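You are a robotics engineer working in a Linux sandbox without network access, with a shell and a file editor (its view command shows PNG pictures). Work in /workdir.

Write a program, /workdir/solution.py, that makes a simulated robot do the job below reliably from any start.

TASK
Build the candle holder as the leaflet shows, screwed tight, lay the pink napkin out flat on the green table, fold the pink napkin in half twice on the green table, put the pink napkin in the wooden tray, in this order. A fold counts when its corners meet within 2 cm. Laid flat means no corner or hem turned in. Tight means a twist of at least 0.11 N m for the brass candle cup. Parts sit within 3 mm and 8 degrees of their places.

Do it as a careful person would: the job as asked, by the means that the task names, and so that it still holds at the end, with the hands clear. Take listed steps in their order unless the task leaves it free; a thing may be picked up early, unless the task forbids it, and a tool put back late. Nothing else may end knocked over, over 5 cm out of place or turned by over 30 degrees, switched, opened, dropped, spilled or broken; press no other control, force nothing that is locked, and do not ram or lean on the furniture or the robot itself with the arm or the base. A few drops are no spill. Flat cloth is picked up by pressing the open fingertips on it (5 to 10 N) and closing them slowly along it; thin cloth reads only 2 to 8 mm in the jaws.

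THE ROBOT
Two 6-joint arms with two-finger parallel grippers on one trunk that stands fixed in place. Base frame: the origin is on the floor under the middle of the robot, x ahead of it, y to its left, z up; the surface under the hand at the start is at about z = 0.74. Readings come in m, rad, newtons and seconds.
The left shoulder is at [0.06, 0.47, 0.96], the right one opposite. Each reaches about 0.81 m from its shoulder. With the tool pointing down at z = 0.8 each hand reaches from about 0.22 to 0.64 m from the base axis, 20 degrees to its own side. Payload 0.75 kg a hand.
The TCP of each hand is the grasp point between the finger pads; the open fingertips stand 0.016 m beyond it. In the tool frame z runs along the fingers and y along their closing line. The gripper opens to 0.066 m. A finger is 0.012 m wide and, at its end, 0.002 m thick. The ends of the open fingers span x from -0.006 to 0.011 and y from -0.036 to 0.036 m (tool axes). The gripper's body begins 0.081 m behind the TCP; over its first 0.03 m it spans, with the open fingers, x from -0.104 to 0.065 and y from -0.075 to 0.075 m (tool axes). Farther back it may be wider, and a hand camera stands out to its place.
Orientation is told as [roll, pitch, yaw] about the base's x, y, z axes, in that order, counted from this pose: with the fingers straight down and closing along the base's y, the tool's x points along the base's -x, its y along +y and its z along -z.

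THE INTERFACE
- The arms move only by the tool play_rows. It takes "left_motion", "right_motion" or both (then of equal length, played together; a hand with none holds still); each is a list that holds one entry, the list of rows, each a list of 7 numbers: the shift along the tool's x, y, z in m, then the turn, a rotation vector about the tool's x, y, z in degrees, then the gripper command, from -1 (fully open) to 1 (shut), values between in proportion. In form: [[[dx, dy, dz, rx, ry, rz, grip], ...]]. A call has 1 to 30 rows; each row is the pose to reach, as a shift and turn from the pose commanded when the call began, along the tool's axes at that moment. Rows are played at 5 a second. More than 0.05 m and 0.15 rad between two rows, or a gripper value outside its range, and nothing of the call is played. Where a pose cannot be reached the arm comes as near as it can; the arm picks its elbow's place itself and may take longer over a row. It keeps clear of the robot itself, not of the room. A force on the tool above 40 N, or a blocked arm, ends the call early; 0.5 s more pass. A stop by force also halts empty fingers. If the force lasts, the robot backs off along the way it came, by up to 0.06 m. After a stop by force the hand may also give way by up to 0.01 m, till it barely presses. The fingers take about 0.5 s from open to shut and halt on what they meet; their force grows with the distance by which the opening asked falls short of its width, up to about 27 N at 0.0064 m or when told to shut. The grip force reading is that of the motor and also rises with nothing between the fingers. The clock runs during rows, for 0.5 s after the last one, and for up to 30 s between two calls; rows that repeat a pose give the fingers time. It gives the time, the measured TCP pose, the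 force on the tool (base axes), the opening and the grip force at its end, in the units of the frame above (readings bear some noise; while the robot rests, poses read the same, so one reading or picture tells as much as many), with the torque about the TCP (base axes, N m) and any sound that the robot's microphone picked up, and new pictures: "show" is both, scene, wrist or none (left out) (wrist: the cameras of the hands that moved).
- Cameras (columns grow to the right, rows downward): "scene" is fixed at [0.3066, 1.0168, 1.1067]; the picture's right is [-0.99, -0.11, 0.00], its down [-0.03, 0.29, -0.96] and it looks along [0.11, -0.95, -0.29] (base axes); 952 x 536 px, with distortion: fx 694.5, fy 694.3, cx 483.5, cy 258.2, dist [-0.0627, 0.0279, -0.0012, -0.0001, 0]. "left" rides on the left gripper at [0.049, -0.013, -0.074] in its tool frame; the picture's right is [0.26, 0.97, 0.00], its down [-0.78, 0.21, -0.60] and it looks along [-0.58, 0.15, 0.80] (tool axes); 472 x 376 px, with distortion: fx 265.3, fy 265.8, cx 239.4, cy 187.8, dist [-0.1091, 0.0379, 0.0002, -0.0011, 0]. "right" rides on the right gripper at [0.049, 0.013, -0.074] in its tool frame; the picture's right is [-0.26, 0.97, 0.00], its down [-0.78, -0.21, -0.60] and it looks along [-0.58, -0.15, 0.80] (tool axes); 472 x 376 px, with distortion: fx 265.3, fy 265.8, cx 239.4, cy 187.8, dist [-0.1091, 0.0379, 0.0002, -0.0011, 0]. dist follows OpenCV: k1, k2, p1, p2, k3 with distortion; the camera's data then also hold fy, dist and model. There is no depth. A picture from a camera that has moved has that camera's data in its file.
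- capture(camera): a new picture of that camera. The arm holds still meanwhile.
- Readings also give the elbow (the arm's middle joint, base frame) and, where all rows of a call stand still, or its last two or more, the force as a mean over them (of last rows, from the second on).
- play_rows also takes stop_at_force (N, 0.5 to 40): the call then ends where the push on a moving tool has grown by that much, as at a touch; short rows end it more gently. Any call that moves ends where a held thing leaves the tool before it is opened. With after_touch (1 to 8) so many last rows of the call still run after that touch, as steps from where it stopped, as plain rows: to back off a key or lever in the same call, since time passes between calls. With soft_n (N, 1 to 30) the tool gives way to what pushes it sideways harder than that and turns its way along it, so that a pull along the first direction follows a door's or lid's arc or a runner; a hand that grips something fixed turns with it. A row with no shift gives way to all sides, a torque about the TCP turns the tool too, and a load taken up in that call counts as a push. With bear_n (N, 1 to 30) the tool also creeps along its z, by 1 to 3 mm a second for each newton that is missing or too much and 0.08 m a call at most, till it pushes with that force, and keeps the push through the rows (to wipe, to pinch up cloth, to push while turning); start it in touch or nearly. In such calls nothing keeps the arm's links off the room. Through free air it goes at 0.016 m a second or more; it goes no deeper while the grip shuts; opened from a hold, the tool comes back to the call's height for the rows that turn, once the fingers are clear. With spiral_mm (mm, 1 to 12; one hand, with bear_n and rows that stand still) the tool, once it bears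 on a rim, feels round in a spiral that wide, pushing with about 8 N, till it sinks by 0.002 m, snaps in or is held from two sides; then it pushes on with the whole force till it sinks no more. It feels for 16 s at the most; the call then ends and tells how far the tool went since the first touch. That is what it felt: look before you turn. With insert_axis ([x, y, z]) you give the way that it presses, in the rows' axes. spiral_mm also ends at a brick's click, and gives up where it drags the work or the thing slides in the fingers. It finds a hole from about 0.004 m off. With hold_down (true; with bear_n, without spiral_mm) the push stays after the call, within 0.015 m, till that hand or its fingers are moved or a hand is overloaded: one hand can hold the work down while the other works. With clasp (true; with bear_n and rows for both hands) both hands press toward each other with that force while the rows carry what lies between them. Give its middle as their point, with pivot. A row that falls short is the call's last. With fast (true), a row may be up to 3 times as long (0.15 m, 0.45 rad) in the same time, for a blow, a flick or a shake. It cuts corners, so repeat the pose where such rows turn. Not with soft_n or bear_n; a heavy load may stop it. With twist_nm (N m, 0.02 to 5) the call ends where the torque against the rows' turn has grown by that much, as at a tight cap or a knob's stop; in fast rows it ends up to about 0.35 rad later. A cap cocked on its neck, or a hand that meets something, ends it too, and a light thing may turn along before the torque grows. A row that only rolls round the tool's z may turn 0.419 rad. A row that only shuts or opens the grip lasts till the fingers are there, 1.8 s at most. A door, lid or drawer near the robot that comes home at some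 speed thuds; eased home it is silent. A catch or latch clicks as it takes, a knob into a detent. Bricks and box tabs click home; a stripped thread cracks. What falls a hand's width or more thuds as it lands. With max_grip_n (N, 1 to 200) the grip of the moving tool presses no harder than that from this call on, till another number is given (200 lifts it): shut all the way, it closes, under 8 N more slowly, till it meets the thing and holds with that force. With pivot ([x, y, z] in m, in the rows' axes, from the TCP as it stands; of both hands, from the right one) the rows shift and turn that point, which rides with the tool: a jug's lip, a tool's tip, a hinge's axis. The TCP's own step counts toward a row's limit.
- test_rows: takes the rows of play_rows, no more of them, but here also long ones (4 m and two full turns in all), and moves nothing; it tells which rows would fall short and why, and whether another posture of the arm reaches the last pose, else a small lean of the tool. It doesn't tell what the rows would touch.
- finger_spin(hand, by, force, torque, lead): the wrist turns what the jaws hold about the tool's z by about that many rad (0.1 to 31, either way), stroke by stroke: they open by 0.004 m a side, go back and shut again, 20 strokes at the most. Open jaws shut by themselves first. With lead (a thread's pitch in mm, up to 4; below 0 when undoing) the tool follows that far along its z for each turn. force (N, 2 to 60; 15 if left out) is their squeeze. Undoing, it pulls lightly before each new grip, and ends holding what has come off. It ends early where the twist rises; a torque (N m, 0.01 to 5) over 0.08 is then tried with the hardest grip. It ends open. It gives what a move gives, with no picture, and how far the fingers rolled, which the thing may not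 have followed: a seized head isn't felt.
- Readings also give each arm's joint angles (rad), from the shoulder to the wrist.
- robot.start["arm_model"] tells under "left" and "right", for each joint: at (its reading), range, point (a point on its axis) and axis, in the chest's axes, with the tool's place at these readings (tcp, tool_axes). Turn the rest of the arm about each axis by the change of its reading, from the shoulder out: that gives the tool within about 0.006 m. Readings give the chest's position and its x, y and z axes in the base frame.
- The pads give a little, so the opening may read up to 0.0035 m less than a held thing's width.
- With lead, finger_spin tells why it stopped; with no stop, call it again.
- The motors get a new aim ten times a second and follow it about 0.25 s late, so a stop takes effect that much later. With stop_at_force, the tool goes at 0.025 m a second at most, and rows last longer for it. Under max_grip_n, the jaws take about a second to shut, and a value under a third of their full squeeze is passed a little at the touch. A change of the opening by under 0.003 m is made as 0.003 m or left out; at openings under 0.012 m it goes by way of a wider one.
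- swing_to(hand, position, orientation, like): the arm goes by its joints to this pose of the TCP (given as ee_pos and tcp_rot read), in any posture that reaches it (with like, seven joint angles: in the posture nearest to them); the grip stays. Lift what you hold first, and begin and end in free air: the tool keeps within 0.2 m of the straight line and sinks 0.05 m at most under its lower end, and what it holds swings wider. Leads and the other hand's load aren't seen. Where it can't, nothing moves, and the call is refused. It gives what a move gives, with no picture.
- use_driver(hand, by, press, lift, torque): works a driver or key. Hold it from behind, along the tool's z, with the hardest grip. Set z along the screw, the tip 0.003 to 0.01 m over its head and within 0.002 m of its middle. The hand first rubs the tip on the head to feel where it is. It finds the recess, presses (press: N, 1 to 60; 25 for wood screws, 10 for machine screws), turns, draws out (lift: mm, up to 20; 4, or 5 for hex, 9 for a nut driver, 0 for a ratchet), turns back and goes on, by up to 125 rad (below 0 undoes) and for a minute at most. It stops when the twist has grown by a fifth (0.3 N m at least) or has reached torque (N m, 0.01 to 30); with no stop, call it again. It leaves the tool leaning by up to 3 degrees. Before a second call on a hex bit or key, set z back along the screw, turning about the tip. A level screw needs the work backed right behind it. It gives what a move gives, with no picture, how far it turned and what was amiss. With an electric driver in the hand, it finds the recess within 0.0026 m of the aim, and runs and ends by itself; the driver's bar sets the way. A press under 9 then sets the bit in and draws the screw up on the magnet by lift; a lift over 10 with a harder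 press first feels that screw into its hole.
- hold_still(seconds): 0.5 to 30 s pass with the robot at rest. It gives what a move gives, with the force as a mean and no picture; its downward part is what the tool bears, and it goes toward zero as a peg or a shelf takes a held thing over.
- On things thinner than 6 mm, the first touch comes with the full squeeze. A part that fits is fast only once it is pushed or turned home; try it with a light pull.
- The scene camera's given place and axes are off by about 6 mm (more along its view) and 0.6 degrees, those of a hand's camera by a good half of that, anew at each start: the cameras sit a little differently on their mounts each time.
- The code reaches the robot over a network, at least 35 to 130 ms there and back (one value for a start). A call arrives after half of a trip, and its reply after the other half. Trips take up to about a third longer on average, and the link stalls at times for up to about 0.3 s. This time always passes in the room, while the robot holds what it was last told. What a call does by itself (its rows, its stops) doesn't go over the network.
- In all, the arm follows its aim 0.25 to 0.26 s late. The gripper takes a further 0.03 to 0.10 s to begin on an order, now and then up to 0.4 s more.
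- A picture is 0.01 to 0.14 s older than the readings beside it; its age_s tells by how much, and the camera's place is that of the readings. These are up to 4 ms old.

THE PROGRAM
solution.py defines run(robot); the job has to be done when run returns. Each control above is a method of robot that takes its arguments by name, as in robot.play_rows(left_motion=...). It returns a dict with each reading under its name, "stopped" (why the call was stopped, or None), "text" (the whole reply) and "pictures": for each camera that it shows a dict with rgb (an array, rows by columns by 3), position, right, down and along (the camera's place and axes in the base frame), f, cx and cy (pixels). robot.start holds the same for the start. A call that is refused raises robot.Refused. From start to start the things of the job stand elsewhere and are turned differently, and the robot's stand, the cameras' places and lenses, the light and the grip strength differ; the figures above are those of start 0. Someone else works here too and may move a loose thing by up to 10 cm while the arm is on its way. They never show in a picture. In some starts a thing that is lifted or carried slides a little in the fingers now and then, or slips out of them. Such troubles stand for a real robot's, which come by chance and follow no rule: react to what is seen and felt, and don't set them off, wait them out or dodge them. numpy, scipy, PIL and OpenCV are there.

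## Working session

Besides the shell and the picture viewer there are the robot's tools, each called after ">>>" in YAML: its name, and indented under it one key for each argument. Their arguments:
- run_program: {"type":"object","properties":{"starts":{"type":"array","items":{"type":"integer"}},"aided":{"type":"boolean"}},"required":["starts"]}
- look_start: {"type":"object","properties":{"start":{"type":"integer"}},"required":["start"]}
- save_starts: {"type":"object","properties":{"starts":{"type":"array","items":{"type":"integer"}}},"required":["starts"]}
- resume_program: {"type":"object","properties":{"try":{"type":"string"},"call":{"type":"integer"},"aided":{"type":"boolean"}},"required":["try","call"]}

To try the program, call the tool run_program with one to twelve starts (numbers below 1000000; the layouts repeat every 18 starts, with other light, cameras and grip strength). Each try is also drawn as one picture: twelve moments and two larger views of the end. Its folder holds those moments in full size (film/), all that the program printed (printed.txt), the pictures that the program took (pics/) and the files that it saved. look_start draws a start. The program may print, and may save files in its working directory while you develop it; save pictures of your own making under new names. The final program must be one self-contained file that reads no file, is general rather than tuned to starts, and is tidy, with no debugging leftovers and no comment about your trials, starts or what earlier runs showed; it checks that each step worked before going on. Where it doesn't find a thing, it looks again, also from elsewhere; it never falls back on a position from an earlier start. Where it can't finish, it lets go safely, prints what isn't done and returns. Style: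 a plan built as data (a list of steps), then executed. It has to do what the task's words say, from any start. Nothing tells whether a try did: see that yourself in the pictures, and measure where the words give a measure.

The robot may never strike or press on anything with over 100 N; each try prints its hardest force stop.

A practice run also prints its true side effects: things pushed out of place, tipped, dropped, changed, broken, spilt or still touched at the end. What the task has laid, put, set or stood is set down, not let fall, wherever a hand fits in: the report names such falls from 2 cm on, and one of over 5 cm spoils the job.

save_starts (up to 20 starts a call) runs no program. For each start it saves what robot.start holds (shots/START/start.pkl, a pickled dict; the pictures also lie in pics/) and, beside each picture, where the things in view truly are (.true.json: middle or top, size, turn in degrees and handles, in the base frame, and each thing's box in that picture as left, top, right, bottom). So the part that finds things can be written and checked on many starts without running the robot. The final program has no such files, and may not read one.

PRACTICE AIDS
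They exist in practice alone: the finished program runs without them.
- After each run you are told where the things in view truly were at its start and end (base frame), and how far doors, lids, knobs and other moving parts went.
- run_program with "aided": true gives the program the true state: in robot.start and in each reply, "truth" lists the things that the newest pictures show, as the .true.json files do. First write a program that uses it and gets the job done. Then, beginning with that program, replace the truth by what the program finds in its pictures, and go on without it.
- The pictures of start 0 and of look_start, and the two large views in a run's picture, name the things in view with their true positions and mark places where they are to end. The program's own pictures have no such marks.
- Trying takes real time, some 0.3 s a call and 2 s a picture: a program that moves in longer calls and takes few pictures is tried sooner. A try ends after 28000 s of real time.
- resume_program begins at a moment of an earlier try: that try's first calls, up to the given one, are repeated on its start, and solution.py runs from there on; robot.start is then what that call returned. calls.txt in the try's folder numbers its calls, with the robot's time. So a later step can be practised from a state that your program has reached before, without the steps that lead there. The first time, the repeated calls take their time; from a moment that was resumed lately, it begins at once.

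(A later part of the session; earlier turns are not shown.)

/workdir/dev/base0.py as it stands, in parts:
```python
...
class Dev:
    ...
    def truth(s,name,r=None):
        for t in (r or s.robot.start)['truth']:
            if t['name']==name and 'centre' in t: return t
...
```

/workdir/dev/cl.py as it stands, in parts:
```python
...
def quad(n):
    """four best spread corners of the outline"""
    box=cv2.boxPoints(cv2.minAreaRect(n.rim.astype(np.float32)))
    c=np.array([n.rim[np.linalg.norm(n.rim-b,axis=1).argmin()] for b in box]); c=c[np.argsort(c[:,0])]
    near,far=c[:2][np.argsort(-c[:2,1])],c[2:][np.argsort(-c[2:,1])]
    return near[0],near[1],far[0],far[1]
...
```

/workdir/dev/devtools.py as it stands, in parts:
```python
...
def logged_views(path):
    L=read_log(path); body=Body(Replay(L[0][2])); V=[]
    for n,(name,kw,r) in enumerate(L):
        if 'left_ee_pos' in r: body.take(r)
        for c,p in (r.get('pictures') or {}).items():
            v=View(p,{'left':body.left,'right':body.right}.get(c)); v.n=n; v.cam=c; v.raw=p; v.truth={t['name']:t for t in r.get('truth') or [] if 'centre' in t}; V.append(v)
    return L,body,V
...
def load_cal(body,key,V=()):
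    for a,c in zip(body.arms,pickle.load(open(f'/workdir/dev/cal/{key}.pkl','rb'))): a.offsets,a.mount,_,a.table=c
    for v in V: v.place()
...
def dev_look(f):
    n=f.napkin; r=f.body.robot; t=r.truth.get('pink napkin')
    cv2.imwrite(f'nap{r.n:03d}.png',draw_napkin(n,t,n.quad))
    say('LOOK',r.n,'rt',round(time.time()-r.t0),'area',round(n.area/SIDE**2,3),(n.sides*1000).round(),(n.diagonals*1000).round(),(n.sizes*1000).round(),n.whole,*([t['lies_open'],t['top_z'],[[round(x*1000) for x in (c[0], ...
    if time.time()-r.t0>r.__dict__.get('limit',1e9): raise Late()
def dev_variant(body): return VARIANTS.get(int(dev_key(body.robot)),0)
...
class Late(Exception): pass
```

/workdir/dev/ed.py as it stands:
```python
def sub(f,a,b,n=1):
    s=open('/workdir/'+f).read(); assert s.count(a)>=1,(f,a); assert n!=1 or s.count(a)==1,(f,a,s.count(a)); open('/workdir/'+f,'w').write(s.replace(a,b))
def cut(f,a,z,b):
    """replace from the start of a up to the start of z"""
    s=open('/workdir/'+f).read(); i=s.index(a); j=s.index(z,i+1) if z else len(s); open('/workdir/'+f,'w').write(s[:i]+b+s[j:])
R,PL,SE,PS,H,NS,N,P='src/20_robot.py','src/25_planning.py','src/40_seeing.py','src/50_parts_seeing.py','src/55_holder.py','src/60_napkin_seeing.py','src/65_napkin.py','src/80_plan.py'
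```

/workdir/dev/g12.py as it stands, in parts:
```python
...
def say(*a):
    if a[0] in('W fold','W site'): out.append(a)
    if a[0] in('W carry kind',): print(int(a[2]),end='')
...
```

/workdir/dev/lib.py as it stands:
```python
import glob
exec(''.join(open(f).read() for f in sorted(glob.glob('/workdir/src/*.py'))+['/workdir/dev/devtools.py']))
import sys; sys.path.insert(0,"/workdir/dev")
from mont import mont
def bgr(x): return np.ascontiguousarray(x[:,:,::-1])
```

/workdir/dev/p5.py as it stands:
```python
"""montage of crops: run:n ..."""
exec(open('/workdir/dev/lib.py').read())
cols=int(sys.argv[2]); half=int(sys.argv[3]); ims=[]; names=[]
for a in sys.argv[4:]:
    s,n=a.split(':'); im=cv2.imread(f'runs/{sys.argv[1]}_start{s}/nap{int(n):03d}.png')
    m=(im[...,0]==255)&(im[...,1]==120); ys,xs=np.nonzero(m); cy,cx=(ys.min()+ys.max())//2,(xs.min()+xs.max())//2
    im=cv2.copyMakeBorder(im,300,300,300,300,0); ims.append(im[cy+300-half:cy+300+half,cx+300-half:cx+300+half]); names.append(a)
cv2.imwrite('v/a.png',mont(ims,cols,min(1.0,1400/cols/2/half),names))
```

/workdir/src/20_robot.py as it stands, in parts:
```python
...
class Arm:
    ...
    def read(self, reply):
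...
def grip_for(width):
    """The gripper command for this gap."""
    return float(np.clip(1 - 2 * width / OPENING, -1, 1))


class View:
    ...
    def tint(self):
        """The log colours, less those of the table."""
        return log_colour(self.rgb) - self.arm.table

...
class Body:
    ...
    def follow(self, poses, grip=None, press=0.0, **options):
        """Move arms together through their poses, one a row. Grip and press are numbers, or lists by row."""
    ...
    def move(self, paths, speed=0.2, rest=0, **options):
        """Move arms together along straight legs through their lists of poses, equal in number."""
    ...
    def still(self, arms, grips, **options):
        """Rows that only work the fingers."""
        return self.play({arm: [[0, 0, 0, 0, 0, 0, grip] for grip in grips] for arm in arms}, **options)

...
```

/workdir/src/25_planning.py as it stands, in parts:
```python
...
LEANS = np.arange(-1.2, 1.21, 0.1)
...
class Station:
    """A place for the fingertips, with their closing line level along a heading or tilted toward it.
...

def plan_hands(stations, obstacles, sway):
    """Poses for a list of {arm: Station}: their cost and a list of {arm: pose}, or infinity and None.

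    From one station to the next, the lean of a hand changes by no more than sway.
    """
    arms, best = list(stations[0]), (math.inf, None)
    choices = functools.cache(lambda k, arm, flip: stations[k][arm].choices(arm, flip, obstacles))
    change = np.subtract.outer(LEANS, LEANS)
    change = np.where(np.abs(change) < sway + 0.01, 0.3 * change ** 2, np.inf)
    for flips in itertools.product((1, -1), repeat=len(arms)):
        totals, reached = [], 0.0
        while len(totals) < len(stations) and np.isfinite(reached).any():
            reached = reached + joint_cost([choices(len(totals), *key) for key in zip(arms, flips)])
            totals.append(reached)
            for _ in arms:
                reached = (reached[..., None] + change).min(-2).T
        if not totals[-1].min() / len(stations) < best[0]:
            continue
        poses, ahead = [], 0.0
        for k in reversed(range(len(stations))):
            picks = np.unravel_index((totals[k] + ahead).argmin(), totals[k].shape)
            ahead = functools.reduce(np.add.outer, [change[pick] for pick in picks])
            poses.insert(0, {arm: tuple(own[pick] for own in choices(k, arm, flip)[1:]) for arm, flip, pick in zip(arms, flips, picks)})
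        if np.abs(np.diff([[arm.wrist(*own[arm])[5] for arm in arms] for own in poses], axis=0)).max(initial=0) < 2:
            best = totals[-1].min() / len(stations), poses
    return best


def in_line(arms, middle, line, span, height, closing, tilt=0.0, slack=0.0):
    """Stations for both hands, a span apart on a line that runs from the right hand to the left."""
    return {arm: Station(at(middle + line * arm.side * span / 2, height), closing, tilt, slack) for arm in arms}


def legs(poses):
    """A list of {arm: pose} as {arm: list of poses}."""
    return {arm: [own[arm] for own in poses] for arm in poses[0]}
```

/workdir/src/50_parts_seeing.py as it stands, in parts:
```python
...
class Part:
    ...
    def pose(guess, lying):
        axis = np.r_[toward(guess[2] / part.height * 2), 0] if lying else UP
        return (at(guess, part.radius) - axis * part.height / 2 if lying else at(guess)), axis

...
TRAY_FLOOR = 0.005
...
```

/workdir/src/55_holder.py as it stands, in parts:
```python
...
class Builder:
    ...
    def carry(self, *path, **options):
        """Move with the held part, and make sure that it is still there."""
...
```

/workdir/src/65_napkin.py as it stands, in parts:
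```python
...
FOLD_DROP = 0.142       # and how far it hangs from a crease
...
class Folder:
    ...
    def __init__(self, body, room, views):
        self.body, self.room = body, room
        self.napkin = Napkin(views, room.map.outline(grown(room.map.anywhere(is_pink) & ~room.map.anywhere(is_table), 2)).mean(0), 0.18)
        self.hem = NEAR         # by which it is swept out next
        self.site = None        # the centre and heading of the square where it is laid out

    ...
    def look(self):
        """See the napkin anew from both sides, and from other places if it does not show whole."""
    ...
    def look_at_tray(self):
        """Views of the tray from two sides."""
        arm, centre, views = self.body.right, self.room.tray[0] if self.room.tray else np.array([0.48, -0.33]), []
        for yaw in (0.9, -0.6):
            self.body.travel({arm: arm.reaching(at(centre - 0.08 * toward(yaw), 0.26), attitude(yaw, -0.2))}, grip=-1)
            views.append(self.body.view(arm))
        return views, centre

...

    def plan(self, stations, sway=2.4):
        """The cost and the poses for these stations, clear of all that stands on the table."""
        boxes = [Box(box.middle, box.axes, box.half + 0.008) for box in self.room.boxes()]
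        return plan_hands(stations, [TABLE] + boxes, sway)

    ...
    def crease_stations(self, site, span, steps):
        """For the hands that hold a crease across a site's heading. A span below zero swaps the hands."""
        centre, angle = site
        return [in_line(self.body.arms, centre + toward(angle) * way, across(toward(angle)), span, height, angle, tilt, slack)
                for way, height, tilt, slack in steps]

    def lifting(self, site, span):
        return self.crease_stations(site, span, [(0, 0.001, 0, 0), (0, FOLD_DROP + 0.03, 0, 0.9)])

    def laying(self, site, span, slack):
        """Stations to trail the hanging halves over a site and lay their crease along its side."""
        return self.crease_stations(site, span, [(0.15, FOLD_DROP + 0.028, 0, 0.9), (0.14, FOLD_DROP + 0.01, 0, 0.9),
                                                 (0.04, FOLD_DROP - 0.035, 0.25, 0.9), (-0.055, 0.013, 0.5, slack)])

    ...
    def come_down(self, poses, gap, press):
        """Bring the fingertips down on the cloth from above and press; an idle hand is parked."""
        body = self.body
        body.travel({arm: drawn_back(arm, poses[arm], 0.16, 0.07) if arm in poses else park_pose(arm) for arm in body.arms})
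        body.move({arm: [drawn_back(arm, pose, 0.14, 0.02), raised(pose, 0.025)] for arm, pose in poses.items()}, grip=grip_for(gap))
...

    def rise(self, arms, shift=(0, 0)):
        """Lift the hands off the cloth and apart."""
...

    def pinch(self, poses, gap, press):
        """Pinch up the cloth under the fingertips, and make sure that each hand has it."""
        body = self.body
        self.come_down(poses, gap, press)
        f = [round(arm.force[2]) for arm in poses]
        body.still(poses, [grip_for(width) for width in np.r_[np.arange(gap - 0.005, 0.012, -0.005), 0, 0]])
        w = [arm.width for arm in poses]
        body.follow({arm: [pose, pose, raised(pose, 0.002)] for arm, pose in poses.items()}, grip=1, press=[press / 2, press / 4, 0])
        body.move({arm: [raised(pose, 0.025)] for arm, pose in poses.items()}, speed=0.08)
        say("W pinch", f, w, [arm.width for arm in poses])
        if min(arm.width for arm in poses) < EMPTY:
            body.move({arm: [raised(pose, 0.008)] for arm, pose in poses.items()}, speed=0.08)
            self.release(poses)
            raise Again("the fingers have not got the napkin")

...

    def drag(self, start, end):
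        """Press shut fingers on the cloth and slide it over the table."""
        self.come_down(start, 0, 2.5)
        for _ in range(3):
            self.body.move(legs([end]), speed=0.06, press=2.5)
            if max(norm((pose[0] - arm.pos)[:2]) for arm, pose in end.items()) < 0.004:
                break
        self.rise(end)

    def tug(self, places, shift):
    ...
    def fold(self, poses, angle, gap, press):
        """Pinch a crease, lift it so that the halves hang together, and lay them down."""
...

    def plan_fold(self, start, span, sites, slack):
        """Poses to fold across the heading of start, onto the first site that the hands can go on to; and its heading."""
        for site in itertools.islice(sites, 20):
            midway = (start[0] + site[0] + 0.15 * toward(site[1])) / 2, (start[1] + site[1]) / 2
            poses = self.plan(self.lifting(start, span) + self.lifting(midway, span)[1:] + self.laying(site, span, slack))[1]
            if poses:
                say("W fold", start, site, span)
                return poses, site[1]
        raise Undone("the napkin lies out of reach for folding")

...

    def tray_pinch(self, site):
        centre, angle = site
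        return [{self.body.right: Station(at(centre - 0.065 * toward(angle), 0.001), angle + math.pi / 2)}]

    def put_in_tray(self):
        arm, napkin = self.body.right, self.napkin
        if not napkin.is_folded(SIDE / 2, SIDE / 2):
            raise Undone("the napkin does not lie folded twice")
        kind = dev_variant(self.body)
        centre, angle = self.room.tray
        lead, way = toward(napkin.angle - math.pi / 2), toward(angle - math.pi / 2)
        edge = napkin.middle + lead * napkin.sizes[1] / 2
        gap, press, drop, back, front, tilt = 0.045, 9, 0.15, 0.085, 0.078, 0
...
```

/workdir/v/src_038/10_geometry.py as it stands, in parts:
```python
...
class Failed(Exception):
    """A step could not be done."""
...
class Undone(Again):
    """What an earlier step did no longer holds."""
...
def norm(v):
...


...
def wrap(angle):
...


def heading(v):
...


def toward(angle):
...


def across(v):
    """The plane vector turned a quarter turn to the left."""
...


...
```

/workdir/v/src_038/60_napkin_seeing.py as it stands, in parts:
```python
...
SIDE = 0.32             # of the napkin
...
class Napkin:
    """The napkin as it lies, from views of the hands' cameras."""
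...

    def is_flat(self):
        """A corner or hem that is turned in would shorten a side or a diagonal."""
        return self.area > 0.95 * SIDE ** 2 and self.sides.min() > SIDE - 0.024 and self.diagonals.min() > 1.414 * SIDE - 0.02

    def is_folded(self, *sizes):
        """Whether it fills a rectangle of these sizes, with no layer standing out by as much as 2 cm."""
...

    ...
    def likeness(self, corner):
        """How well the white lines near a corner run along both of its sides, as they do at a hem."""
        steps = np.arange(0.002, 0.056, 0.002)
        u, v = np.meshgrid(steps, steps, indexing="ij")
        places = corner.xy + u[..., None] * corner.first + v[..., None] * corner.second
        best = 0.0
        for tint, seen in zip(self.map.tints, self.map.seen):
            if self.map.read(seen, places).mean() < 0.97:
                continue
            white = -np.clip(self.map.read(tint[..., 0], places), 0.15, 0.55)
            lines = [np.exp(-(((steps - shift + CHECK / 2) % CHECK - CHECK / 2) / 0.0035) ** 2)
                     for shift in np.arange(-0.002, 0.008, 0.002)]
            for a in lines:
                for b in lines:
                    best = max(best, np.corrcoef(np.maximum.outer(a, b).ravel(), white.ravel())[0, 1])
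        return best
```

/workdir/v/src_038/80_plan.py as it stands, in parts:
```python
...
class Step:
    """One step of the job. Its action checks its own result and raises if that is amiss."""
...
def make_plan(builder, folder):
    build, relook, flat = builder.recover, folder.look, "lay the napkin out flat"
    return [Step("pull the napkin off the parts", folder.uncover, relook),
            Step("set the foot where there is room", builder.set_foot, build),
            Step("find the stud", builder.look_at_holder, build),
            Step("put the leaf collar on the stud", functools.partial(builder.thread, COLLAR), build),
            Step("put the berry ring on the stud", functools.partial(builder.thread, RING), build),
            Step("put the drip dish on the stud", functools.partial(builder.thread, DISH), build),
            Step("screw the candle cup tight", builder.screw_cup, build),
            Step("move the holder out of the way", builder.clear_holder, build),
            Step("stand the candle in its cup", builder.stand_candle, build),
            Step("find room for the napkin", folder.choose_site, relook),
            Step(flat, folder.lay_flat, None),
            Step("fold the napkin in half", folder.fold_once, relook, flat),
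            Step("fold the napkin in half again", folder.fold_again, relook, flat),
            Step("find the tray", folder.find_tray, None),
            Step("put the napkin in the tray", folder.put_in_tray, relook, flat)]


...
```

```bash
cd /workdir; sed -n 1,244p src/50_parts_seeing.py
```

```text
# --------------------------------------------------------------------------------------------
# Seeing the parts of the candle holder
# --------------------------------------------------------------------------------------------

def is_red(tint):
    return (tint[..., 0] > 0.68) & (tint[..., 1] > -0.25)


def is_teal(tint):
    return (tint[..., 0] < -0.12) & (tint[..., 1] < 0.15)


def is_brass(tint):
    return (tint[..., 1] < -0.3) & (tint[..., 0] + tint[..., 1] < -0.13)


def is_birch(tint):
    return near_colour(tint, (0.25, -0.2), (0.36, -0.33), 0.08)


@dataclasses.dataclass(eq=False)
class Part:
    """A round part of the holder."""

    name: str
    radius: float
    height: float
    seat: float         # the height of its underside in the finished holder
    width: float        # where it is held
    gap: float          # of the fingers as they go round it
    ledge: float        # the height of what the fingertips then come down on
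    hold: float         # and their height as they hold it
    colour: object      # the test for its colour
    shown: list         # rings (height, inner radius, outer radius) that show this colour
    bare: list          # and rings that do not
    profile: list = ()  # heights and radii, if it can fall over

    @property
    def patch(self):
        """A looser shape that fits the part whether it stands or lies."""
        if not self.profile:
            return self
        return dataclasses.replace(self, shown=[(self.radius, 0.0, 0.7 * self.radius)],
                                   bare=[(self.radius, self.height / 2 + 0.009, self.height / 2 + 0.02)])


FOOT = Part("birch foot", 0.047, 0.059, 0.0, 0.006, 0.03, 0.024, 0.024,
            is_birch, [(0.024, 0.008, 0.044)], [(0.024, 0.046, 0.058)])
COLLAR = Part("leaf collar", 0.056, 0.012, 0.024, 0.018, 0.028, 0.005, 0.005,
              is_teal, [(0.005, 0.0, 0.042)], [(0.005, 0.044, 0.066)])
RING = Part("berry ring", 0.03, 0.012, 0.036, 0.058, OPENING, 0.0, 0.0,
            is_red, [(0.007, 0.015, 0.029)], [(0.012, 0.0, 0.009), (0.006, 0.03, 0.04)])
DISH = Part("drip dish", 0.027, 0.011, 0.048, 0.054, OPENING, 0.0, 0.0,
            is_brass, [(0.001, 0.008, 0.027), (0.011, 0.012, 0.027)], [(0.006, 0.034, 0.044)])
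CUP = Part("candle cup", 0.014, 0.03, 0.05, 0.028, 0.044, 0.0, 0.015,
           is_brass, [(0.001, 0.0, 0.0085), (0.011, 0.0, 0.014), (0.03, 0.008, 0.014)], [(0.016, 0.022, 0.034)],
           [(0.0, 0.008), (0.0099, 0.008), (0.01, 0.014), (0.03, 0.014)])
CANDLE = Part("candle", 0.0105, 0.075, 0.06, 0.021, 0.038, 0.0, 0.032,
              is_red, [(h, 0.0, 0.0105) for h in (0.022, 0.045, 0.067)], [(0.055, 0.014, 0.03)],
              [(0.0, 0.009), (0.0015, 0.0105), (0.067, 0.0105), (0.072, 0.007), (0.075, 0.002)])
PARTS = [FOOT, COLLAR, RING, DISH, CUP, CANDLE]


def silhouette(view, foot, axis, profile):
    """The pixels that a round thing with this profile covers."""
    first = unit(np.cross(axis, [0.6, 0.48, 0.64]))
    angles = np.linspace(0, 2 * math.pi, 20, endpoint=False)[:, None]
    circle = np.cos(angles) * first + np.sin(angles) * np.cross(axis, first)
    pixels = view.project([foot + height * axis + radius * circle for height, radius in profile])
    mask = np.zeros(view.rgb.shape[:2], np.uint8)
    if pixels.min() > -2000:
        for pair in zip(pixels, pixels[1:]):
            cv2.fillConvexPoly(mask, cv2.convexHull(np.round(16 * np.concatenate(pair)).astype(np.int32)), 1, shift=4)
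    return mask > 0


def open_to_view(view, covers, others):
    """The pixels that show no finger, nothing of the covers' colours and none of the other things."""
    hidden = grown(grown(np.any([cover(view.tint) for cover in covers], 0), -2), 4)
    for xy, radius, height in others:
        hidden |= silhouette(view, at(xy), UP, [(0, radius + 0.006), (height + 0.003, radius + 0.006)])
    return view.free & ~hidden


def over_table(view):
    """The pixels within the outline of the table top."""
    patches = cv2.findContours(grown(is_table(view.tint) & view.free, -3).astype(np.uint8), cv2.RETR_EXTERNAL, cv2.CHAIN_APPROX_SIMPLE)[0]
    mask = np.zeros(view.free.shape, np.uint8)
    if patches:
        cv2.fillConvexPoly(mask, cv2.convexHull(max(patches, key=cv2.contourArea)), 1)
    return mask > 0


def find_part(views, part, centre, half, step=0.001, base=0.0, covers=(is_pink,), others=()):
    """The place within a square where the part most likely stands, and how well it fits there, up to 1.

    Its underside is taken to be at the height base. Things of the colours in covers may hide some of it.
    Others, each with its place, radius and height, are not to be mistaken for it.
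    """
    border = round(0.07 / step)
    offsets = step * np.linalg.norm(np.mgrid[-border:border + 1, -border:border + 1], axis=0)
    count = 2 * (round(half / step) + border) + 1
    xy = np.asarray(centre)[:2] + step * (np.stack(np.mgrid[:count, :count], -1) - count // 2)
    clear = [open_to_view(view, covers, others) for view in views]
    masks = {colour: [np.dstack([colour(view.tint) & free, free]).astype(np.float32) for view, free in zip(views, clear)]
             for colour in (part.colour, is_table)}

    def share(colour, height, inner, outer, unseen):
        points = np.dstack([xy, np.full((count, count), TABLE_Z + base + height)])
        both = sum(view.sample(mask, points) for view, mask in zip(views, masks[colour]))
        ring = np.clip(np.minimum(offsets - inner + (inner == 0), outer - offsets) / step + 0.5, 0, 1)
        coloured, seen = cv2.filter2D(both, -1, ring / ring.sum())[border:-border, border:-border].transpose(2, 0, 1)
        return np.clip(np.maximum(coloured + 0.03 * unseen, 0) / (seen + 0.03), 0, 1)

    fit = (np.prod([share(part.colour, *ring, 0) for ring in part.shown], 0) ** (1 / len(part.shown))
           * np.prod([1 - share(part.colour, *ring, 1) ** 1.5 for ring in part.bare], 0))
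    if half > 0.05:
        fit *= np.minimum(4 * share(is_table, -base, 0.05, 0.07, 0), 1)
    best = np.unravel_index(cv2.GaussianBlur(fit, (0, 0), 1).argmax(), fit.shape)
    return xy[border:, border:][best], float(fit[best])


def find_stance(view, part, near, others):
    """How a part that can fall over stands or lies near a place: its middle's place, its axis, and the fit."""
    clear = open_to_view(view, (is_pink,), others) & over_table(view)
    clear &= silhouette(view, at(near), UP, [(0, 0.06), (part.height, 0.06)])
    coloured = grown(part.colour(view.tint) & clear, 12) & (np.linalg.norm(view.tint[..., :2], axis=-1) > 0.14)
    coloured = grown(grown(coloured & clear, 3), -3)

    def pose(guess, lying):
        axis = np.r_[toward(guess[2] / part.height * 2), 0] if lying else UP
        return (at(guess, part.radius) - axis * part.height / 2 if lying else at(guess)), axis

    def overlap(guess, lying):
        drawn = silhouette(view, *pose(guess, lying), part.profile) & clear
        return np.count_nonzero(drawn & coloured) / max(np.count_nonzero(drawn | coloured), 1)

    def refined(guess, lying):
        fit, ways = overlap(guess, lying), np.r_[np.eye(3)[:2 + lying], -np.eye(3)[:2 + lying]]
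        for step in (0.012, 0.006, 0.003, 0.0015, 0.0007, 0.0003):
            while (best := max((overlap(guess + step * way, lying), k) for k, way in enumerate(ways)))[0] > fit:
                fit, guess = best[0], guess + step * ways[best[1]]
        return guess[:2], pose(guess, lying)[1], fit

    stances = [refined(np.r_[near, angle * part.height / 2], True) for angle in np.arange(8) * math.pi / 4]
    return max(stances + [refined(np.r_[near, 0], False)], key=lambda stance: stance[2])


def find_leaflet(spots):
    """A box round the leaflet's board, from the spots that lie in one sloping plane; or None."""
    spots = spots[(np.abs(spots - [0.72, 0.22, 0.89]) < [0.25, 0.45, 0.135]).all(1)]
    if len(spots) < 20:
        return None
    a, b, c = spots[np.random.default_rng(0).integers(len(spots), size=(3, 400))]
    normals = unit(np.cross(b - a, c - a))
    on = (np.abs(spots @ normals.T - dot(normals, a)) < 0.005) & (np.abs(normals[:, 0]) > 0.6)
    board = spots[on[:, on.sum(0).argmax()]]
    if len(board) < 20:
        return None
    normal = np.linalg.svd(board - board.mean(0), full_matrices=False)[2][2]
    level = unit(np.cross(UP, normal))
    axes = np.stack([level, np.cross(normal, level), normal], 1)
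    low, high = (board @ axes).min(0), (board @ axes).max(0)
    return Box(axes @ (low + high) / 2, axes, np.maximum((high - low) / 2 + [0.015, 0.06, 0], [0.21, 0.16, 0]))


TRAY = 0.235            # its sides, outside
TRAY_RIM = 0.028        # heights of its rim and its floor
TRAY_FLOOR = 0.005


def is_wood(tint):
    return near_colour(tint, (0.3, -0.12), (0.52, -0.28), 0.1) & (tint[..., 2] < -0.3)


def find_tray(views, centre):
    """The tray's centre and heading, if all of it shows near a place; else None."""
    top = Map(views, centre, 0.32, TRAY_RIM, 0.002)
    wood = grown(grown(grown(top.anywhere(is_wood) & ~top.anywhere(is_table), 2), -10), 8)
    if wood.any():
        centre, angle, sizes = fit_rectangle(top.outline(wood))
        if np.abs(sizes - TRAY).max() < 0.025:
            return centre, angle
    return None


class Room:
    """What stands where on the table."""

    def __init__(self, views, spots):
        self.map = Map(views, (0.5, 0.05), 0.6, step=0.004)
        self.leaflet = find_leaflet(spots)
        self.tray = find_tray(views, (0.5, -0.32))
        self.edge = cv2.convexHull(self.map.outline(grown(grown(self.map.anywhere(is_table), -3), 3)).astype(np.float32))
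        self.places, self.built = {}, []
        for part in PARTS:
            self.places[part] = find_part(views, part, (0.48, 0.25), 0.36, 0.003, others=self.others(part))[0]
        bare = self.map.anywhere(is_table)
        for part, xy in self.places.items():
            bare |= np.linalg.norm(self.map.xy - xy, axis=-1) < part.radius + 0.012
        self.space = cv2.distanceTransform(grown(grown(bare, 2), -2).astype(np.uint8), cv2.DIST_L2, 5) * self.map.step

    def things(self, but=None):
        """The place, radius and height of each loose part and of the holder as far as it is built."""
        things = [(self.places[part], part.radius, part.height) for part in PARTS if part not in self.built + [but]]
        if but not in self.built:
            things += [(self.places[FOOT], part.radius, part.seat + part.height) for part in self.built]
        return things

    def others(self, part):
        """The place, radius and height of the things that a part could be mistaken for."""
        alike = [other for other in self.places if other.colour is part.colour and other is not part]
        return [(self.places[FOOT], other.radius, other.seat + other.height) if other in self.built
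                else (self.places[other], other.radius, other.height) for other in alike]

    def boxes(self, but=None):
        """Boxes round all that the hands must keep off."""
        boxes = [slab(xy, 0, (0.9 * radius, 0.9 * radius), height) for xy, radius, height in self.things(but)]
        if self.tray:
            boxes.append(slab(*self.tray, (TRAY / 2, TRAY / 2), TRAY_RIM))
        return boxes + [self.leaflet] * (self.leaflet is not None)

    def clearance(self, centre, angle, half):
        """The room round a rectangle on the table, up to the nearest thing and up to the table's edge."""
        corners = centre + np.array([(1, 1), (1, -1), (-1, 1), (-1, -1)]) * half @ turn(UP * angle)[:2, :2].T
        return (min(slab(centre, angle, half, 0.02).gap(box) for box in self.boxes()),
                min(cv2.pointPolygonTest(self.edge, tuple(corner), True) for corner in corners))

    def free_spots(self, arm, part, radius, liking):
        """The spots in easy reach, with this much room round them, that a function of places likes best."""
        xy = self.map.xy[::3, ::3][self.space[::3, ::3] > radius + 0.012]
        far = np.linalg.norm(xy - arm.shoulder[:2], axis=1)
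        room = np.where((far > 0.27) & (far < 0.53) & (xy[:, 0] > 0.29), 0.03, 0)
        for place, own, _ in self.things(part):
            room = np.minimum(room, np.linalg.norm(xy - place, axis=1) - own - radius)
        if self.leaflet:
            above = np.c_[xy, np.full(len(xy), TABLE_Z + 0.16)]
            room = np.minimum(room, Box(above, np.eye(3), (0.115, 0.115, 0.04)).gap(self.leaflet))
        order = np.argsort(np.maximum(far - 0.46, 0) - liking(xy) - 3 * room)
        if not (room > 0.008).any():
            raise Failed("there is no room for the " + part.name)
        return xy[order[room[order] > 0.008][:60]]
```

```bash
cd /workdir; cat > v/e1.py <<'E'
exec(open('/workdir/dev/ed.py').read())
sub(PL,'def plan_hands(stations, obstacles, sway):','def plan_hands(stations, obstacles, stiffness):')
sub(PL,"From one station to the next, the lean of a hand changes by no more than sway.","The stiffness weighs how a hand's lean changes from one station to the next.")
sub(PL,'''    change = np.subtract.outer(LEANS, LEANS)
    change = np.where(np.abs(change) < sway + 0.01, 0.3 * change ** 2, np.inf)
''','''    change = stiffness * np.subtract.outer(LEANS, LEANS) ** 2
''')
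sub(N,'def plan(self, stations, sway=2.4):','def plan(self, stations, stiffness=0.3):')
sub(N,'[TABLE] + boxes, sway)','[TABLE] + boxes, stiffness)')
sub(N,'''    def lifting(self, site, span):
        return self.crease_stations(site, span, [(0, 0.001, 0, 0), (0, FOLD_DROP + 0.03, 0, 0.9)])
''','''    def ridge_stations(self, site, push=0.015):
        """For the fingers that press to either side of a line along a site's heading, and push toward it."""
        return [in_line(self.body.arms, site[0], across(toward(site[1])), span, 0.001, site[1]) for span in (0.084, 0.084 - 2 * push)]

    def lifting(self, site, span, height):
        """Stations to take a crease with the fingertips at this height, and lift it."""
        return self.crease_stations(site, span, [(0, height, 0, 0)]) + self.crease_stations(site, span + math.copysign(0.003, span), [(0, FOLD_DROP + 0.03, 0, 0.9)])
''')
sub(N,'''    def laying(self, site, span, slack):''','''    def laying(self, site, span):''')
sub(N,'''        return self.crease_stations(site, span, [(0.15,''','''        return self.crease_stations(site, span + math.copysign(0.003, span), [(0.15,''')
sub(N,"(-0.055, 0.013, 0.5, slack)])","(-0.055, 0.013, 0.5, 0.3)])")
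sub(N,'''    def drag(self, start, end):
        """Press shut fingers on the cloth and slide it over the table."""
        self.come_down(start, 0, 2.5)
        for _ in range(3):
            self.body.move(legs([end]), speed=0.06, press=2.5)
            if max(norm((pose[0] - arm.pos)[:2]) for arm, pose in end.items()) < 0.004:
                break
        self.rise(end)
''','''    def drag(self, start, end, gap=0, press=2.5, speed=0.06):
        """Press the fingers on the cloth and slide it over the table."""
        self.come_down(start, gap, press)
        say("W down", [(1000 * (arm.pos - pose[0])).round() for arm, pose in start.items()], [arm.force.round() for arm in start])
        for _ in range(3):
            self.body.move(legs([end]), speed=speed, press=press)
            say("W slid", [(1000 * (arm.pos - pose[0])).round() for arm, pose in end.items()], [arm.force.round() for arm in start])
            if max(norm((pose[0] - arm.pos)[:2]) for arm, pose in end.items()) < 0.004:
                break
        self.rise(end)
''')
sub(N,'''        body.still(poses, [grip_for(width) for width in np.r_[np.arange(gap - 0.005, 0.012, -0.005), 0, 0]])
''','''        if body.still(poses, [grip_for(width) for width in np.r_[np.arange(gap - 0.005, 0.012, -0.005), 0, 0]]):
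            body.still(poses, [1, 1])
''')
cut(N,'    def plan_fold(self','    def tray_pinch(self','''    def plan_fold(self, start, span, height, sites):
        """Poses to fold across the heading of start, onto the site where the hands change their lean least; and its heading."""
        plans = []
        for site in itertools.islice(sites, 25):
            midway = (start[0] + site[0] + 0.15 * toward(site[1])) / 2, start[1] + wrap(site[1] - start[1]) / 2
            cost, poses = self.plan(self.lifting(start, span, height) + self.lifting(midway, span, height)[1:] + self.laying(site, span), 60)
            if poses:
                plans.append((cost + 0.005 * len(plans), poses, site))
        if not plans:
            raise Undone("the napkin lies out of reach for folding")
        _, poses, site = min(plans, key=lambda plan: plan[0])
        say("W fold", start, site, round(span, 3), [[round(math.asin(p[arm][1][2, 0] / math.hypot(p[arm][1][2, 0], p[arm][1][2, 2])), 1) for p in poses] for arm in self.body.arms])
        return poses, site[1]

    def fold_once(self):
        """Fold the far half onto the near one, and lay them aslant, so that both hands reach the next crease."""
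        def work(site):
            second = self.lifting((site[0] + [0.005, 0], site[1] - math.copysign(math.pi / 2, site[1])), SIDE / 2 - 0.036, 0.008)
            return [second, self.ridge_stations(site), self.laying(site, SIDE - 0.032)]

        if not self.napkin.is_flat():
            raise Undone("the napkin does not lie flat")
        near_left, near_right, far_right, far_left = quad = self.napkin.quad
        line = (near_left + far_left - near_right - far_right) / 2
        sites = self.sites((SIDE / 4, SIDE / 2), 0.06, [(0.395, -0.06, -0.28), (0.395, 0.06, 0.28)], work)
        self.fold(*self.plan_fold((quad.mean(0), heading(line) - math.pi / 2), norm(line) - 0.032, 0.001, sites), 0.045, 7)
        if not self.look().is_folded(SIDE / 2, SIDE):
            raise Undone("the halves of the napkin do not meet")

    def raise_ridge(self):
        """Push both layers up into a ridge along the second crease, as a pinch on flat cloth gets only the top one."""
        napkin = self.napkin
        if not napkin.is_folded(SIDE / 2, SIDE) or napkin.sizes[0] > napkin.sizes[1]:
            raise Undone("the napkin does not lie folded in half")
        gap, press, push = [(OPENING, 6, 0.015), (0, 5, 0.015), (OPENING, 4, 0.019), (0.04, 8, 0.015)][dev_variant(self.body) // 10]
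        poses = self.plan(self.ridge_stations((napkin.middle, napkin.angle), push), 60)[1]
        if not poses:
            raise Undone("the napkin lies out of reach for folding")
        say("W ridge", gap, press, push, napkin.middle, round(napkin.angle, 2))
        self.drag(*poses, gap, press, 0.02)
        self.look()

    def fold_again(self):
        """Take both layers by their ridge and fold them in half."""
        napkin, side = self.napkin, math.copysign(1, self.napkin.angle)
        start, span = (napkin.middle, napkin.angle - side * math.pi / 2), napkin.sizes[0] - 0.04
        sites = self.sites((SIDE / 4, SIDE / 4), 0.07, [(0.44, 0.02 * side, -0.45 * side)], lambda site: [self.laying(site, span)])
        self.fold(*self.plan_fold(start, span, 0.008, sites), 0.055, 0)
        if not self.look().is_folded(SIDE / 2, SIDE / 2):
            raise Late()

''')
cut(N,'    def tray_pinch(self','    def put_in_tray(self','')
sub(P,'''            Step("fold the napkin in half again",''','''            Step("raise the second crease", folder.raise_ridge, relook, flat),
            Step("fold the napkin in half again",''')
E
python3 v/e1.py; grep -n "sway" src/*.py dev/g12.py
```

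```text
(no output)
```

```bash
cd /workdir; cat > v/e1.py <<'E'
exec(open('/workdir/dev/ed.py').read())
cut(N,'    def fold_again(self',None,'''    def fold_again(self):
        """Take both layers by their ridge and fold them in half."""
        napkin, side = self.napkin, math.copysign(1, self.napkin.angle)
        start, span = (napkin.middle, napkin.angle - side * math.pi / 2), napkin.sizes[0] - 0.04
        easiest, way = (0.44, 0.02 * side, -0.45 * side), 1
        if dev_variant(self.body) % 10:
            start, span, easiest, way = (start[0], start[1] + math.pi), -span, (0.38, 0.03 * side, math.pi), -1
        sites = self.sites((SIDE / 4, SIDE / 4), 0.07, [easiest], lambda site: [self.laying(site, span)])
        poses, angle = self.plan_fold(start, span, 0.008, sites)
        self.fold(poses, angle, 0.055, 0)
        self.closed = angle - side * way * 0.75 * math.pi
        if not self.look().is_folded(SIDE / 2, SIDE / 2):
            say("W NOT FOLDED")

    def put_in_tray(self):
        arm, napkin, (centre, angle) = self.body.right, self.napkin, self.room.tray
        lead = self.closed + wrap(4 * (napkin.angle + math.pi / 4 - self.closed)) / 4
        start = napkin.rim[(napkin.rim @ toward(lead)).argmax()] - 0.028 * toward(lead)
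        kind = dev_variant(self.body) % 10
        plans = []
        for way in (angle - 0.75 * math.pi, angle - 0.25 * math.pi):
            way = lead + wrap(way - lead)
            end = centre + 0.085 * toward(way)
            if kind == 1:
                knots = np.array([start, start + 0.08 * toward(lead), end - 0.2 * toward(way), end])
                share = np.linspace(0, 1, 41)
                curve = sum(math.comb(3, k) * (share ** k * (1 - share) ** (3 - k))[:, None] * knots[k] for k in range(4))
                steps = np.gradient(curve, axis=0)
                headings = np.unwrap(np.arctan2(steps[:, 1], steps[:, 0]))
                gone = np.r_[0, np.cumsum(np.linalg.norm(np.diff(curve, axis=0), axis=1))]
                heights = np.minimum(np.minimum(0.001 + 0.8 * gone, 0.08), 0.016 + 0.6 * (gone[-1] - gone))
                path = list(zip(curve, heights, headings))[::4]
                extra = np.abs(np.diff(headings)).sum()
            else:
                path = [(start, 0.001, lead), (start - 0.04 * toward(lead), 0.13, lead), (start - 0.1 * toward(lead), 0.25, lead),
                        (centre - 0.13 * toward(way), 0.25, way), (centre - 0.125 * toward(way), 0.215, way),
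                        (centre - 0.05 * toward(way), 0.185, way), (centre + 0.04 * toward(way), 0.1, way), (end, 0.016, way)]
                extra = 0.1 * abs(way - lead)
            path.append((end, TRAY_FLOOR + 0.002, way))
            cost, poses = self.plan([{arm: Station(at(xy, height), turned + math.pi / 2, 0, 0.45 * (height > 0.02))} for xy, height, turned in path], 3)
            if poses:
                plans.append((cost + extra, poses, way))
        if not plans:
            raise Failed("the folded napkin is out of reach")
        _, poses, way = min(plans, key=lambda plan: plan[0])
        say("W carry kind", kind, round(lead, 2), round(way, 2))
        self.pinch(poses[0], 0.045, 9)
        self.carry(poses[1:3], 0.1)
        self.carry(poses[3:5], 0.1, rest=0 if kind == 1 else 2)
        self.carry(poses[5:-1], 0.1)
        self.body.follow({arm: [poses[-1][arm]] * 2}, press=[1, 2])
        self.body.still([arm], [grip_for(width) for width in np.linspace(0.014, 0.05, 6)])
        self.rise([arm])
        views, centre = self.look_at_tray()
        self.napkin = Napkin(views, centre)
        dev_look(self)
''')
sub(N,'''        self.site = None        # the centre''','''        self.closed = None      # the heading from its middle to its closed corner, once it is folded twice
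        self.site = None        # the centre''')
sub(NS,'''    def is_flat(self):''','''    @property
    def missing(self):
        """How far short the outline stays of each place where two of its sides would meet."""
        ends = [int(np.linalg.norm(self.rim - corner, axis=1).argmin()) for corner in self.quad]
        gaps = []
        for end in ends:
            lines = []
            for way in (1, -1):
                points = self.rim[(end + way * np.arange(45, 130)) % len(self.rim)]
                lines.append((points.mean(0), np.linalg.svd(points - points.mean(0), full_matrices=False)[2][0]))
            (a, first), (b, second) = lines
            meeting = a + first * np.linalg.lstsq(np.c_[first, -second], b - a, rcond=None)[0][0]
            gaps.append(np.linalg.norm(self.rim - meeting, axis=1).min())
        return np.array(gaps)

    def is_flat(self):''')
sub(NS,"best = max(best, np.corrcoef(np.maximum.outer(a, b).ravel(), white.ravel())[0, 1])","best = max(best, np.corrcoef(np.maximum.outer(a, b).ravel(), white.ravel())[0, 1])")
sub(NS,"            if self.map.read(seen, places).mean() < 0.97:\n                continue\n            white = -np.clip(self.map.read(tint[..., 0], places), 0.15, 0.55)\n","            white = -np.clip(self.map.read(tint[..., 0], places), 0.15, 0.55)\n            if self.map.read(seen, places).mean() < 0.97 or white.std() < 1e-4:\n                continue\n")
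sub('dev/devtools.py',"(n.sizes*1000).round(),n.whole","(n.sizes*1000).round(),(n.missing*1000).round(),n.whole")
E
python3 v/e1.py
cat > dev/q4.py <<'E'
"""flatness measures against the truth, from logged looks"""
exec(open('/workdir/dev/lib.py').read())
import re
for d in sorted(glob.glob(f'runs/{sys.argv[1]}_start*')):
    looks=[l for l in open(d+'/dev.txt') if l.startswith('LOOK') and float(l.split()[5])>0.93]
    if not looks: continue
    L,b,V=logged_views(d); load_cal(b,d.split('start')[1],V)
    for l in looks:
        n=int(l.split()[1]); vs=[v for v in V if n-1<=v.n<=n and v.arm]
        t=vs[-1].truth.get('pink napkin') or vs[0].truth['pink napkin']; c=np.array(t['own_corners'])
        nap=Napkin(vs,c.mean(0)[:2])
        off=np.linalg.norm(nap.quad[:,None]-c[:,:2],axis=2); k=off.argmin(1); c=c[k]
        print(d[-2:],n,round(nap.area/SIDE**2,2),int(nap.is_flat()),'miss',(nap.missing*1000).round().astype(int),'off',(off.min(1)*1000).round().astype(int),'z',((c[:,2]-TABLE_Z)*1000).round().astype(int),'diag',(np.linalg.norm(c[:2]-c[2:],axis=1)*1000).round().astype(int),(nap.diagonals*1000).round().astype(int),t['lies_open'],round((t['top_z']-TABLE_Z)*1000))
    del L,V
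E
python3 dev/q4.py 038
```

```text
10 446 0.98 0 miss [15  6  6  4] off [ 7  3 16 12] z [1 5 1 7] diag [447 446] [431 433] 0.99 12
10 458 0.96 0 miss [16  6  4  4] off [ 5  2 15 13] z [1 5 1 7] diag [447 439] [432 427] 0.96 11
10 468 0.96 0 miss [12  7  7  1] off [ 4  1 18 12] z [6 3 1 7] diag [441 458] [420 446] 0.97 12
10 480 0.97 1 miss [8 6 5 1] off [ 3  2 16 12] z [9 4 1 7] diag [457 445] [439 433] 0.97 9
10 688 0.93 0 miss [3 3 8 1] off [34  9  7  7] z [ 1  1 10  1] diag [396 451] [421 435] 0.94 14
10 720 0.95 0 miss [8 3 4 9] off [ 6  9 16  3] z [1 1 6 8] diag [442 447] [421 438] 0.94 19
10 734 0.95 0 miss [ 6  3 10  9] off [ 6  9 12  4] z [1 1 6 8] diag [436 444] [419 433] 0.94 16
10 748 0.95 0 miss [6 0 3 9] off [8 7 3 5] z [1 1 6 8] diag [437 442] [425 434] 0.94 15
10 769 0.99 1 miss [ 3  5 11  8] off [7 8 9 6] z [1 2 6 6] diag [453 455] [437 443] 0.99 11
11 52 0.99 1 miss [0 6 1 7] off [4 6 8 6] z [1 6 1 6] diag [454 446] [443 439] 0.97 8
11 201 0.94 0 miss [ 8  5 40 17] off [18  3 31 40] z [1 5 1 1] diag [366 393] [407 431] 0.87 23
11 213 0.94 0 miss [11 13 12 32] off [18  4 24 52] z [1 6 1 1] diag [381 388] [407 432] 0.9 24
11 225 0.97 0 miss [ 5  3 24 33] off [18  3 21 30] z [1 6 1 1] diag [409 384] [442 403] 0.92 23
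11 330 0.96 0 miss [ 5 10  7  6] off [ 5 18 16  2] z [ 1  1  1 11] diag [419 429] [431 437] 0.94 19
11 342 0.96 0 miss [ 4 11 13  7] off [ 3 10 15  3] z [ 1  1  1 11] diag [422 427] [436 432] 0.94 20
11 354 0.94 0 miss [ 4  5 10 10] off [ 3 15 15  4] z [ 1  1  1 10] diag [409 439] [421 444] 0.93 16
11 368 0.96 0 miss [ 4  4  7 23] off [ 4  7 22  8] z [1 7 1 8] diag [406 453] [426 443] 0.93 16
11 409 0.94 0 miss [17  6 22 12] off [ 1  4 12  3] z [ 1  1  1 10] diag [379 451] [392 444] 0.92 18
11 421 0.94 0 miss [27  4  8 11] off [ 2  9 23  8] z [ 1  1  1 10] diag [403 436] [427 426] 0.92 18
11 433 0.94 0 miss [21  5  4 13] off [ 3  5 22 11] z [1 1 1 4] diag [395 451] [416 436] 0.92 21
11 445 0.96 0 miss [26  2  9 12] off [ 2  4 16 11] z [1 1 1 5] diag [408 443] [423 428] 0.94 12
11 457 0.94 0 miss [10  2 12 12] off [ 2  4 16  9] z [1 1 1 6] diag [422 433] [436 420] 0.92 13
11 505 0.94 0 miss [13  1 16 15] off [ 4 10  6  8] z [1 1 6 3] diag [414 437] [413 425] 0.92 17
11 525 0.99 1 miss [17  1  5 12] off [24 14 13  2] z [17  2 13 11] diag [420 446] [434 440] 0.96 17
11 730 0.95 0 miss [6 2 7 9] off [32  3  7 10] z [0 1 7 1] diag [403 449] [436 437] 0.93 14
11 742 0.96 0 miss [ 2  1  6 10] off [33  4  6 11] z [1 1 8 1] diag [405 449] [437 436] 0.94 14
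11 762 0.95 0 miss [ 2  2  2 57] off [31  3 27 11] z [1 1 2 1] diag [373 446] [429 434] 0.92 27
12 382 0.98 1 miss [4 8 8 1] off [ 6  1 12 16] z [2 1 2 1] diag [447 462] [434 446] 0.97 7
12 396 0.98 0 miss [ 9  7 11  4] off [ 7  1 10 17] z [6 1 2 1] diag [443 460] [429 443] 0.97 10
12 410 0.97 0 miss [ 4  8 10  4] off [ 8  1 11 18] z [1 1 2 1] diag [439 458] [426 440] 0.97 12
12 424 0.97 0 miss [ 2 11 12  5] off [ 9  6 11 16] z [1 1 2 1] diag [440 448] [424 433] 0.96 14
12 445 0.99 0 miss [ 4  5 12  7] off [ 7  1 11 18] z [2 8 2 1] diag [446 464] [432 445] 0.98 8
12 457 1.0 1 miss [ 4  6 13  6] off [ 6  3 11 19] z [2 9 2 1] diag [453 463] [440 443] 1.0 9
12 591 0.97 0 miss [3 8 1 8] off [ 5  4  3 12] z [ 2 10  4  1] diag [449 444] [442 431] 0.96 14
12 594 0.97 0 miss [4 8 1 5] off [ 5  4  4 12] z [ 2 10  4  1] diag [449 444] [441 431] 0.96 14
12 606 0.97 1 miss [3 5 4 5] off [ 5  1  2 12] z [2 7 4 3] diag [441 460] [436 447] 0.97 10
13 387 0.94 0 miss [ 3  7  2 12] off [9 4 6 7] z [4 1 1 6] diag [434 454] [419 447] 0.94 17
13 397 1.0 1 miss [ 3  4  3 10] off [ 9  4 10  7] z [4 1 1 6] diag [458 455] [441 448] 1.0 6
15 699 0.93 0 miss [3 3 5 1] off [9 8 6 8] z [9 1 5 3] diag [448 440] [433 425] 0.95 15
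17 425 0.95 0 miss [4 9 5 5] off [ 8  7 19 16] z [ 3 10  5  1] diag [450 437] [431 432] 0.94 16
17 437 0.97 1 miss [4 7 3 3] off [ 7  7 22 20] z [ 2 10  4  1] diag [460 444] [438 434] 0.98 14
17 620 0.94 0 miss [6 6 5 6] off [ 3  4 23 18] z [6 4 1 3] diag [412 450] [430 429] 0.93 23
17 632 0.97 1 miss [6 6 3 9] off [ 3  4 23 17] z [6 4 1 4] diag [418 456] [436 436] 0.97 22
17 873 0.95 0 miss [ 2  2  8 14] off [ 3  6 25 17] z [ 1 10  1  4] diag [439 458] [417 442] 0.96 18
t3 524 0.95 0 miss [ 1  5 14  7] off [13  6 14 14] z [1 2 1 2] diag [414 455] [414 439] 0.94 16
t3 536 0.95 0 miss [ 7  3 13 12] off [12  5 13 13] z [1 3 2 3] diag [431 446] [431 430] 0.95 16
t3 546 0.95 0 miss [ 4  3 10  8] off [12  6 10 10] z [1 3 2 3] diag [422 455] [425 441] 0.94 16
t3 558 0.95 0 miss [ 6  3 14  7] off [12  5 12 12] z [1 3 1 3] diag [432 448] [432 433] 0.95 17
t3 570 0.95 0 miss [ 6  2 13  7] off [12  5 14 12] z [1 3 2 3] diag [431 446] [430 432] 0.95 17
t8 349 0.95 0 miss [ 1 15  3  1] off [ 9 14  5  7] z [4 1 1 1] diag [454 421] [440 426] 0.95 13
t8 361 0.96 0 miss [1 7 2 5] off [10 15  7 12] z [3 1 1 2] diag [448 447] [432 439] 0.96 12
t8 373 0.99 1 miss [0 8 3 4] off [ 9  5  7 11] z [3 1 1 3] diag [459 454] [444 439] 0.98 5
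t8 467 0.98 0 miss [13  4 11 13] off [10  7  6 35] z [1 1 1 1] diag [414 414] [419 441] 0.96 14
t8 479 0.96 0 miss [ 9  2  8 17] off [11  7  6 35] z [1 1 1 1] diag [434 399] [437 425] 0.95 14
t8 489 1.0 0 miss [10  5  5 15] off [ 4  8  5 26] z [1 1 1 1] diag [450 413] [441 430] 1.0 7
t8 501 0.99 0 miss [ 9  6  6 17] off [ 4  8  7 24] z [1 1 1 1] diag [445 415] [435 431] 0.98 7
t8 513 0.97 0 miss [10  5  7 19] off [ 4  7  7 25] z [1 1 1 1] diag [438 416] [427 432] 0.96 7
t8 527 0.95 0 miss [ 9  4  0 20] off [ 3  8  5 26] z [1 1 1 1] diag [432 409] [424 427] 0.95 14
t8 541 0.94 0 miss [10  4  2 19] off [ 4  8  3 27] z [1 1 7 1] diag [433 403] [428 421] 0.93 14
t8 561 0.98 0 miss [ 9  4 13 21] off [ 4  8  9 26] z [1 1 1 1] diag [442 411] [430 428] 0.98 8
t8 581 1.0 0 miss [ 1  7 10 22] off [ 6  5  7 26] z [1 2 1 1] diag [455 408] [443 429] 0.99 8
t8 591 0.99 0 miss [ 2  5  9 21] off [ 6  6  7 23] z [1 1 1 1] diag [450 414] [437 431] 0.99 7
t8 603 0.98 0 miss [ 2  4  9 21] off [ 6  5  7 23] z [1 1 1 1] diag [447 414] [434 432] 0.97 7
t8 615 0.98 0 miss [ 3  5  8 21] off [ 6  6  8 23] z [1 1 1 1] diag [448 414] [434 431] 0.98 6
t8 627 0.98 0 miss [ 3  4  9 22] off [ 6  6  8 23] z [1 1 1 1] diag [446 414] [432 431] 0.95 6
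t8 667 0.96 0 miss [ 9  8  6 20] off [11  7  7 29] z [1 1 2 1] diag [440 395] [434 412] 0.94 11
t8 679 0.98 1 miss [ 3 10  3 19] off [ 5  7  7 28] z [1 1 2 1] diag [450 412] [438 433] 0.97 8
```

```bash
cd /workdir; python3 dev/p5.py 038 3 215 12:457 17:437 10:480 8:679 11:525 17:632
```

```text
(no output)
```

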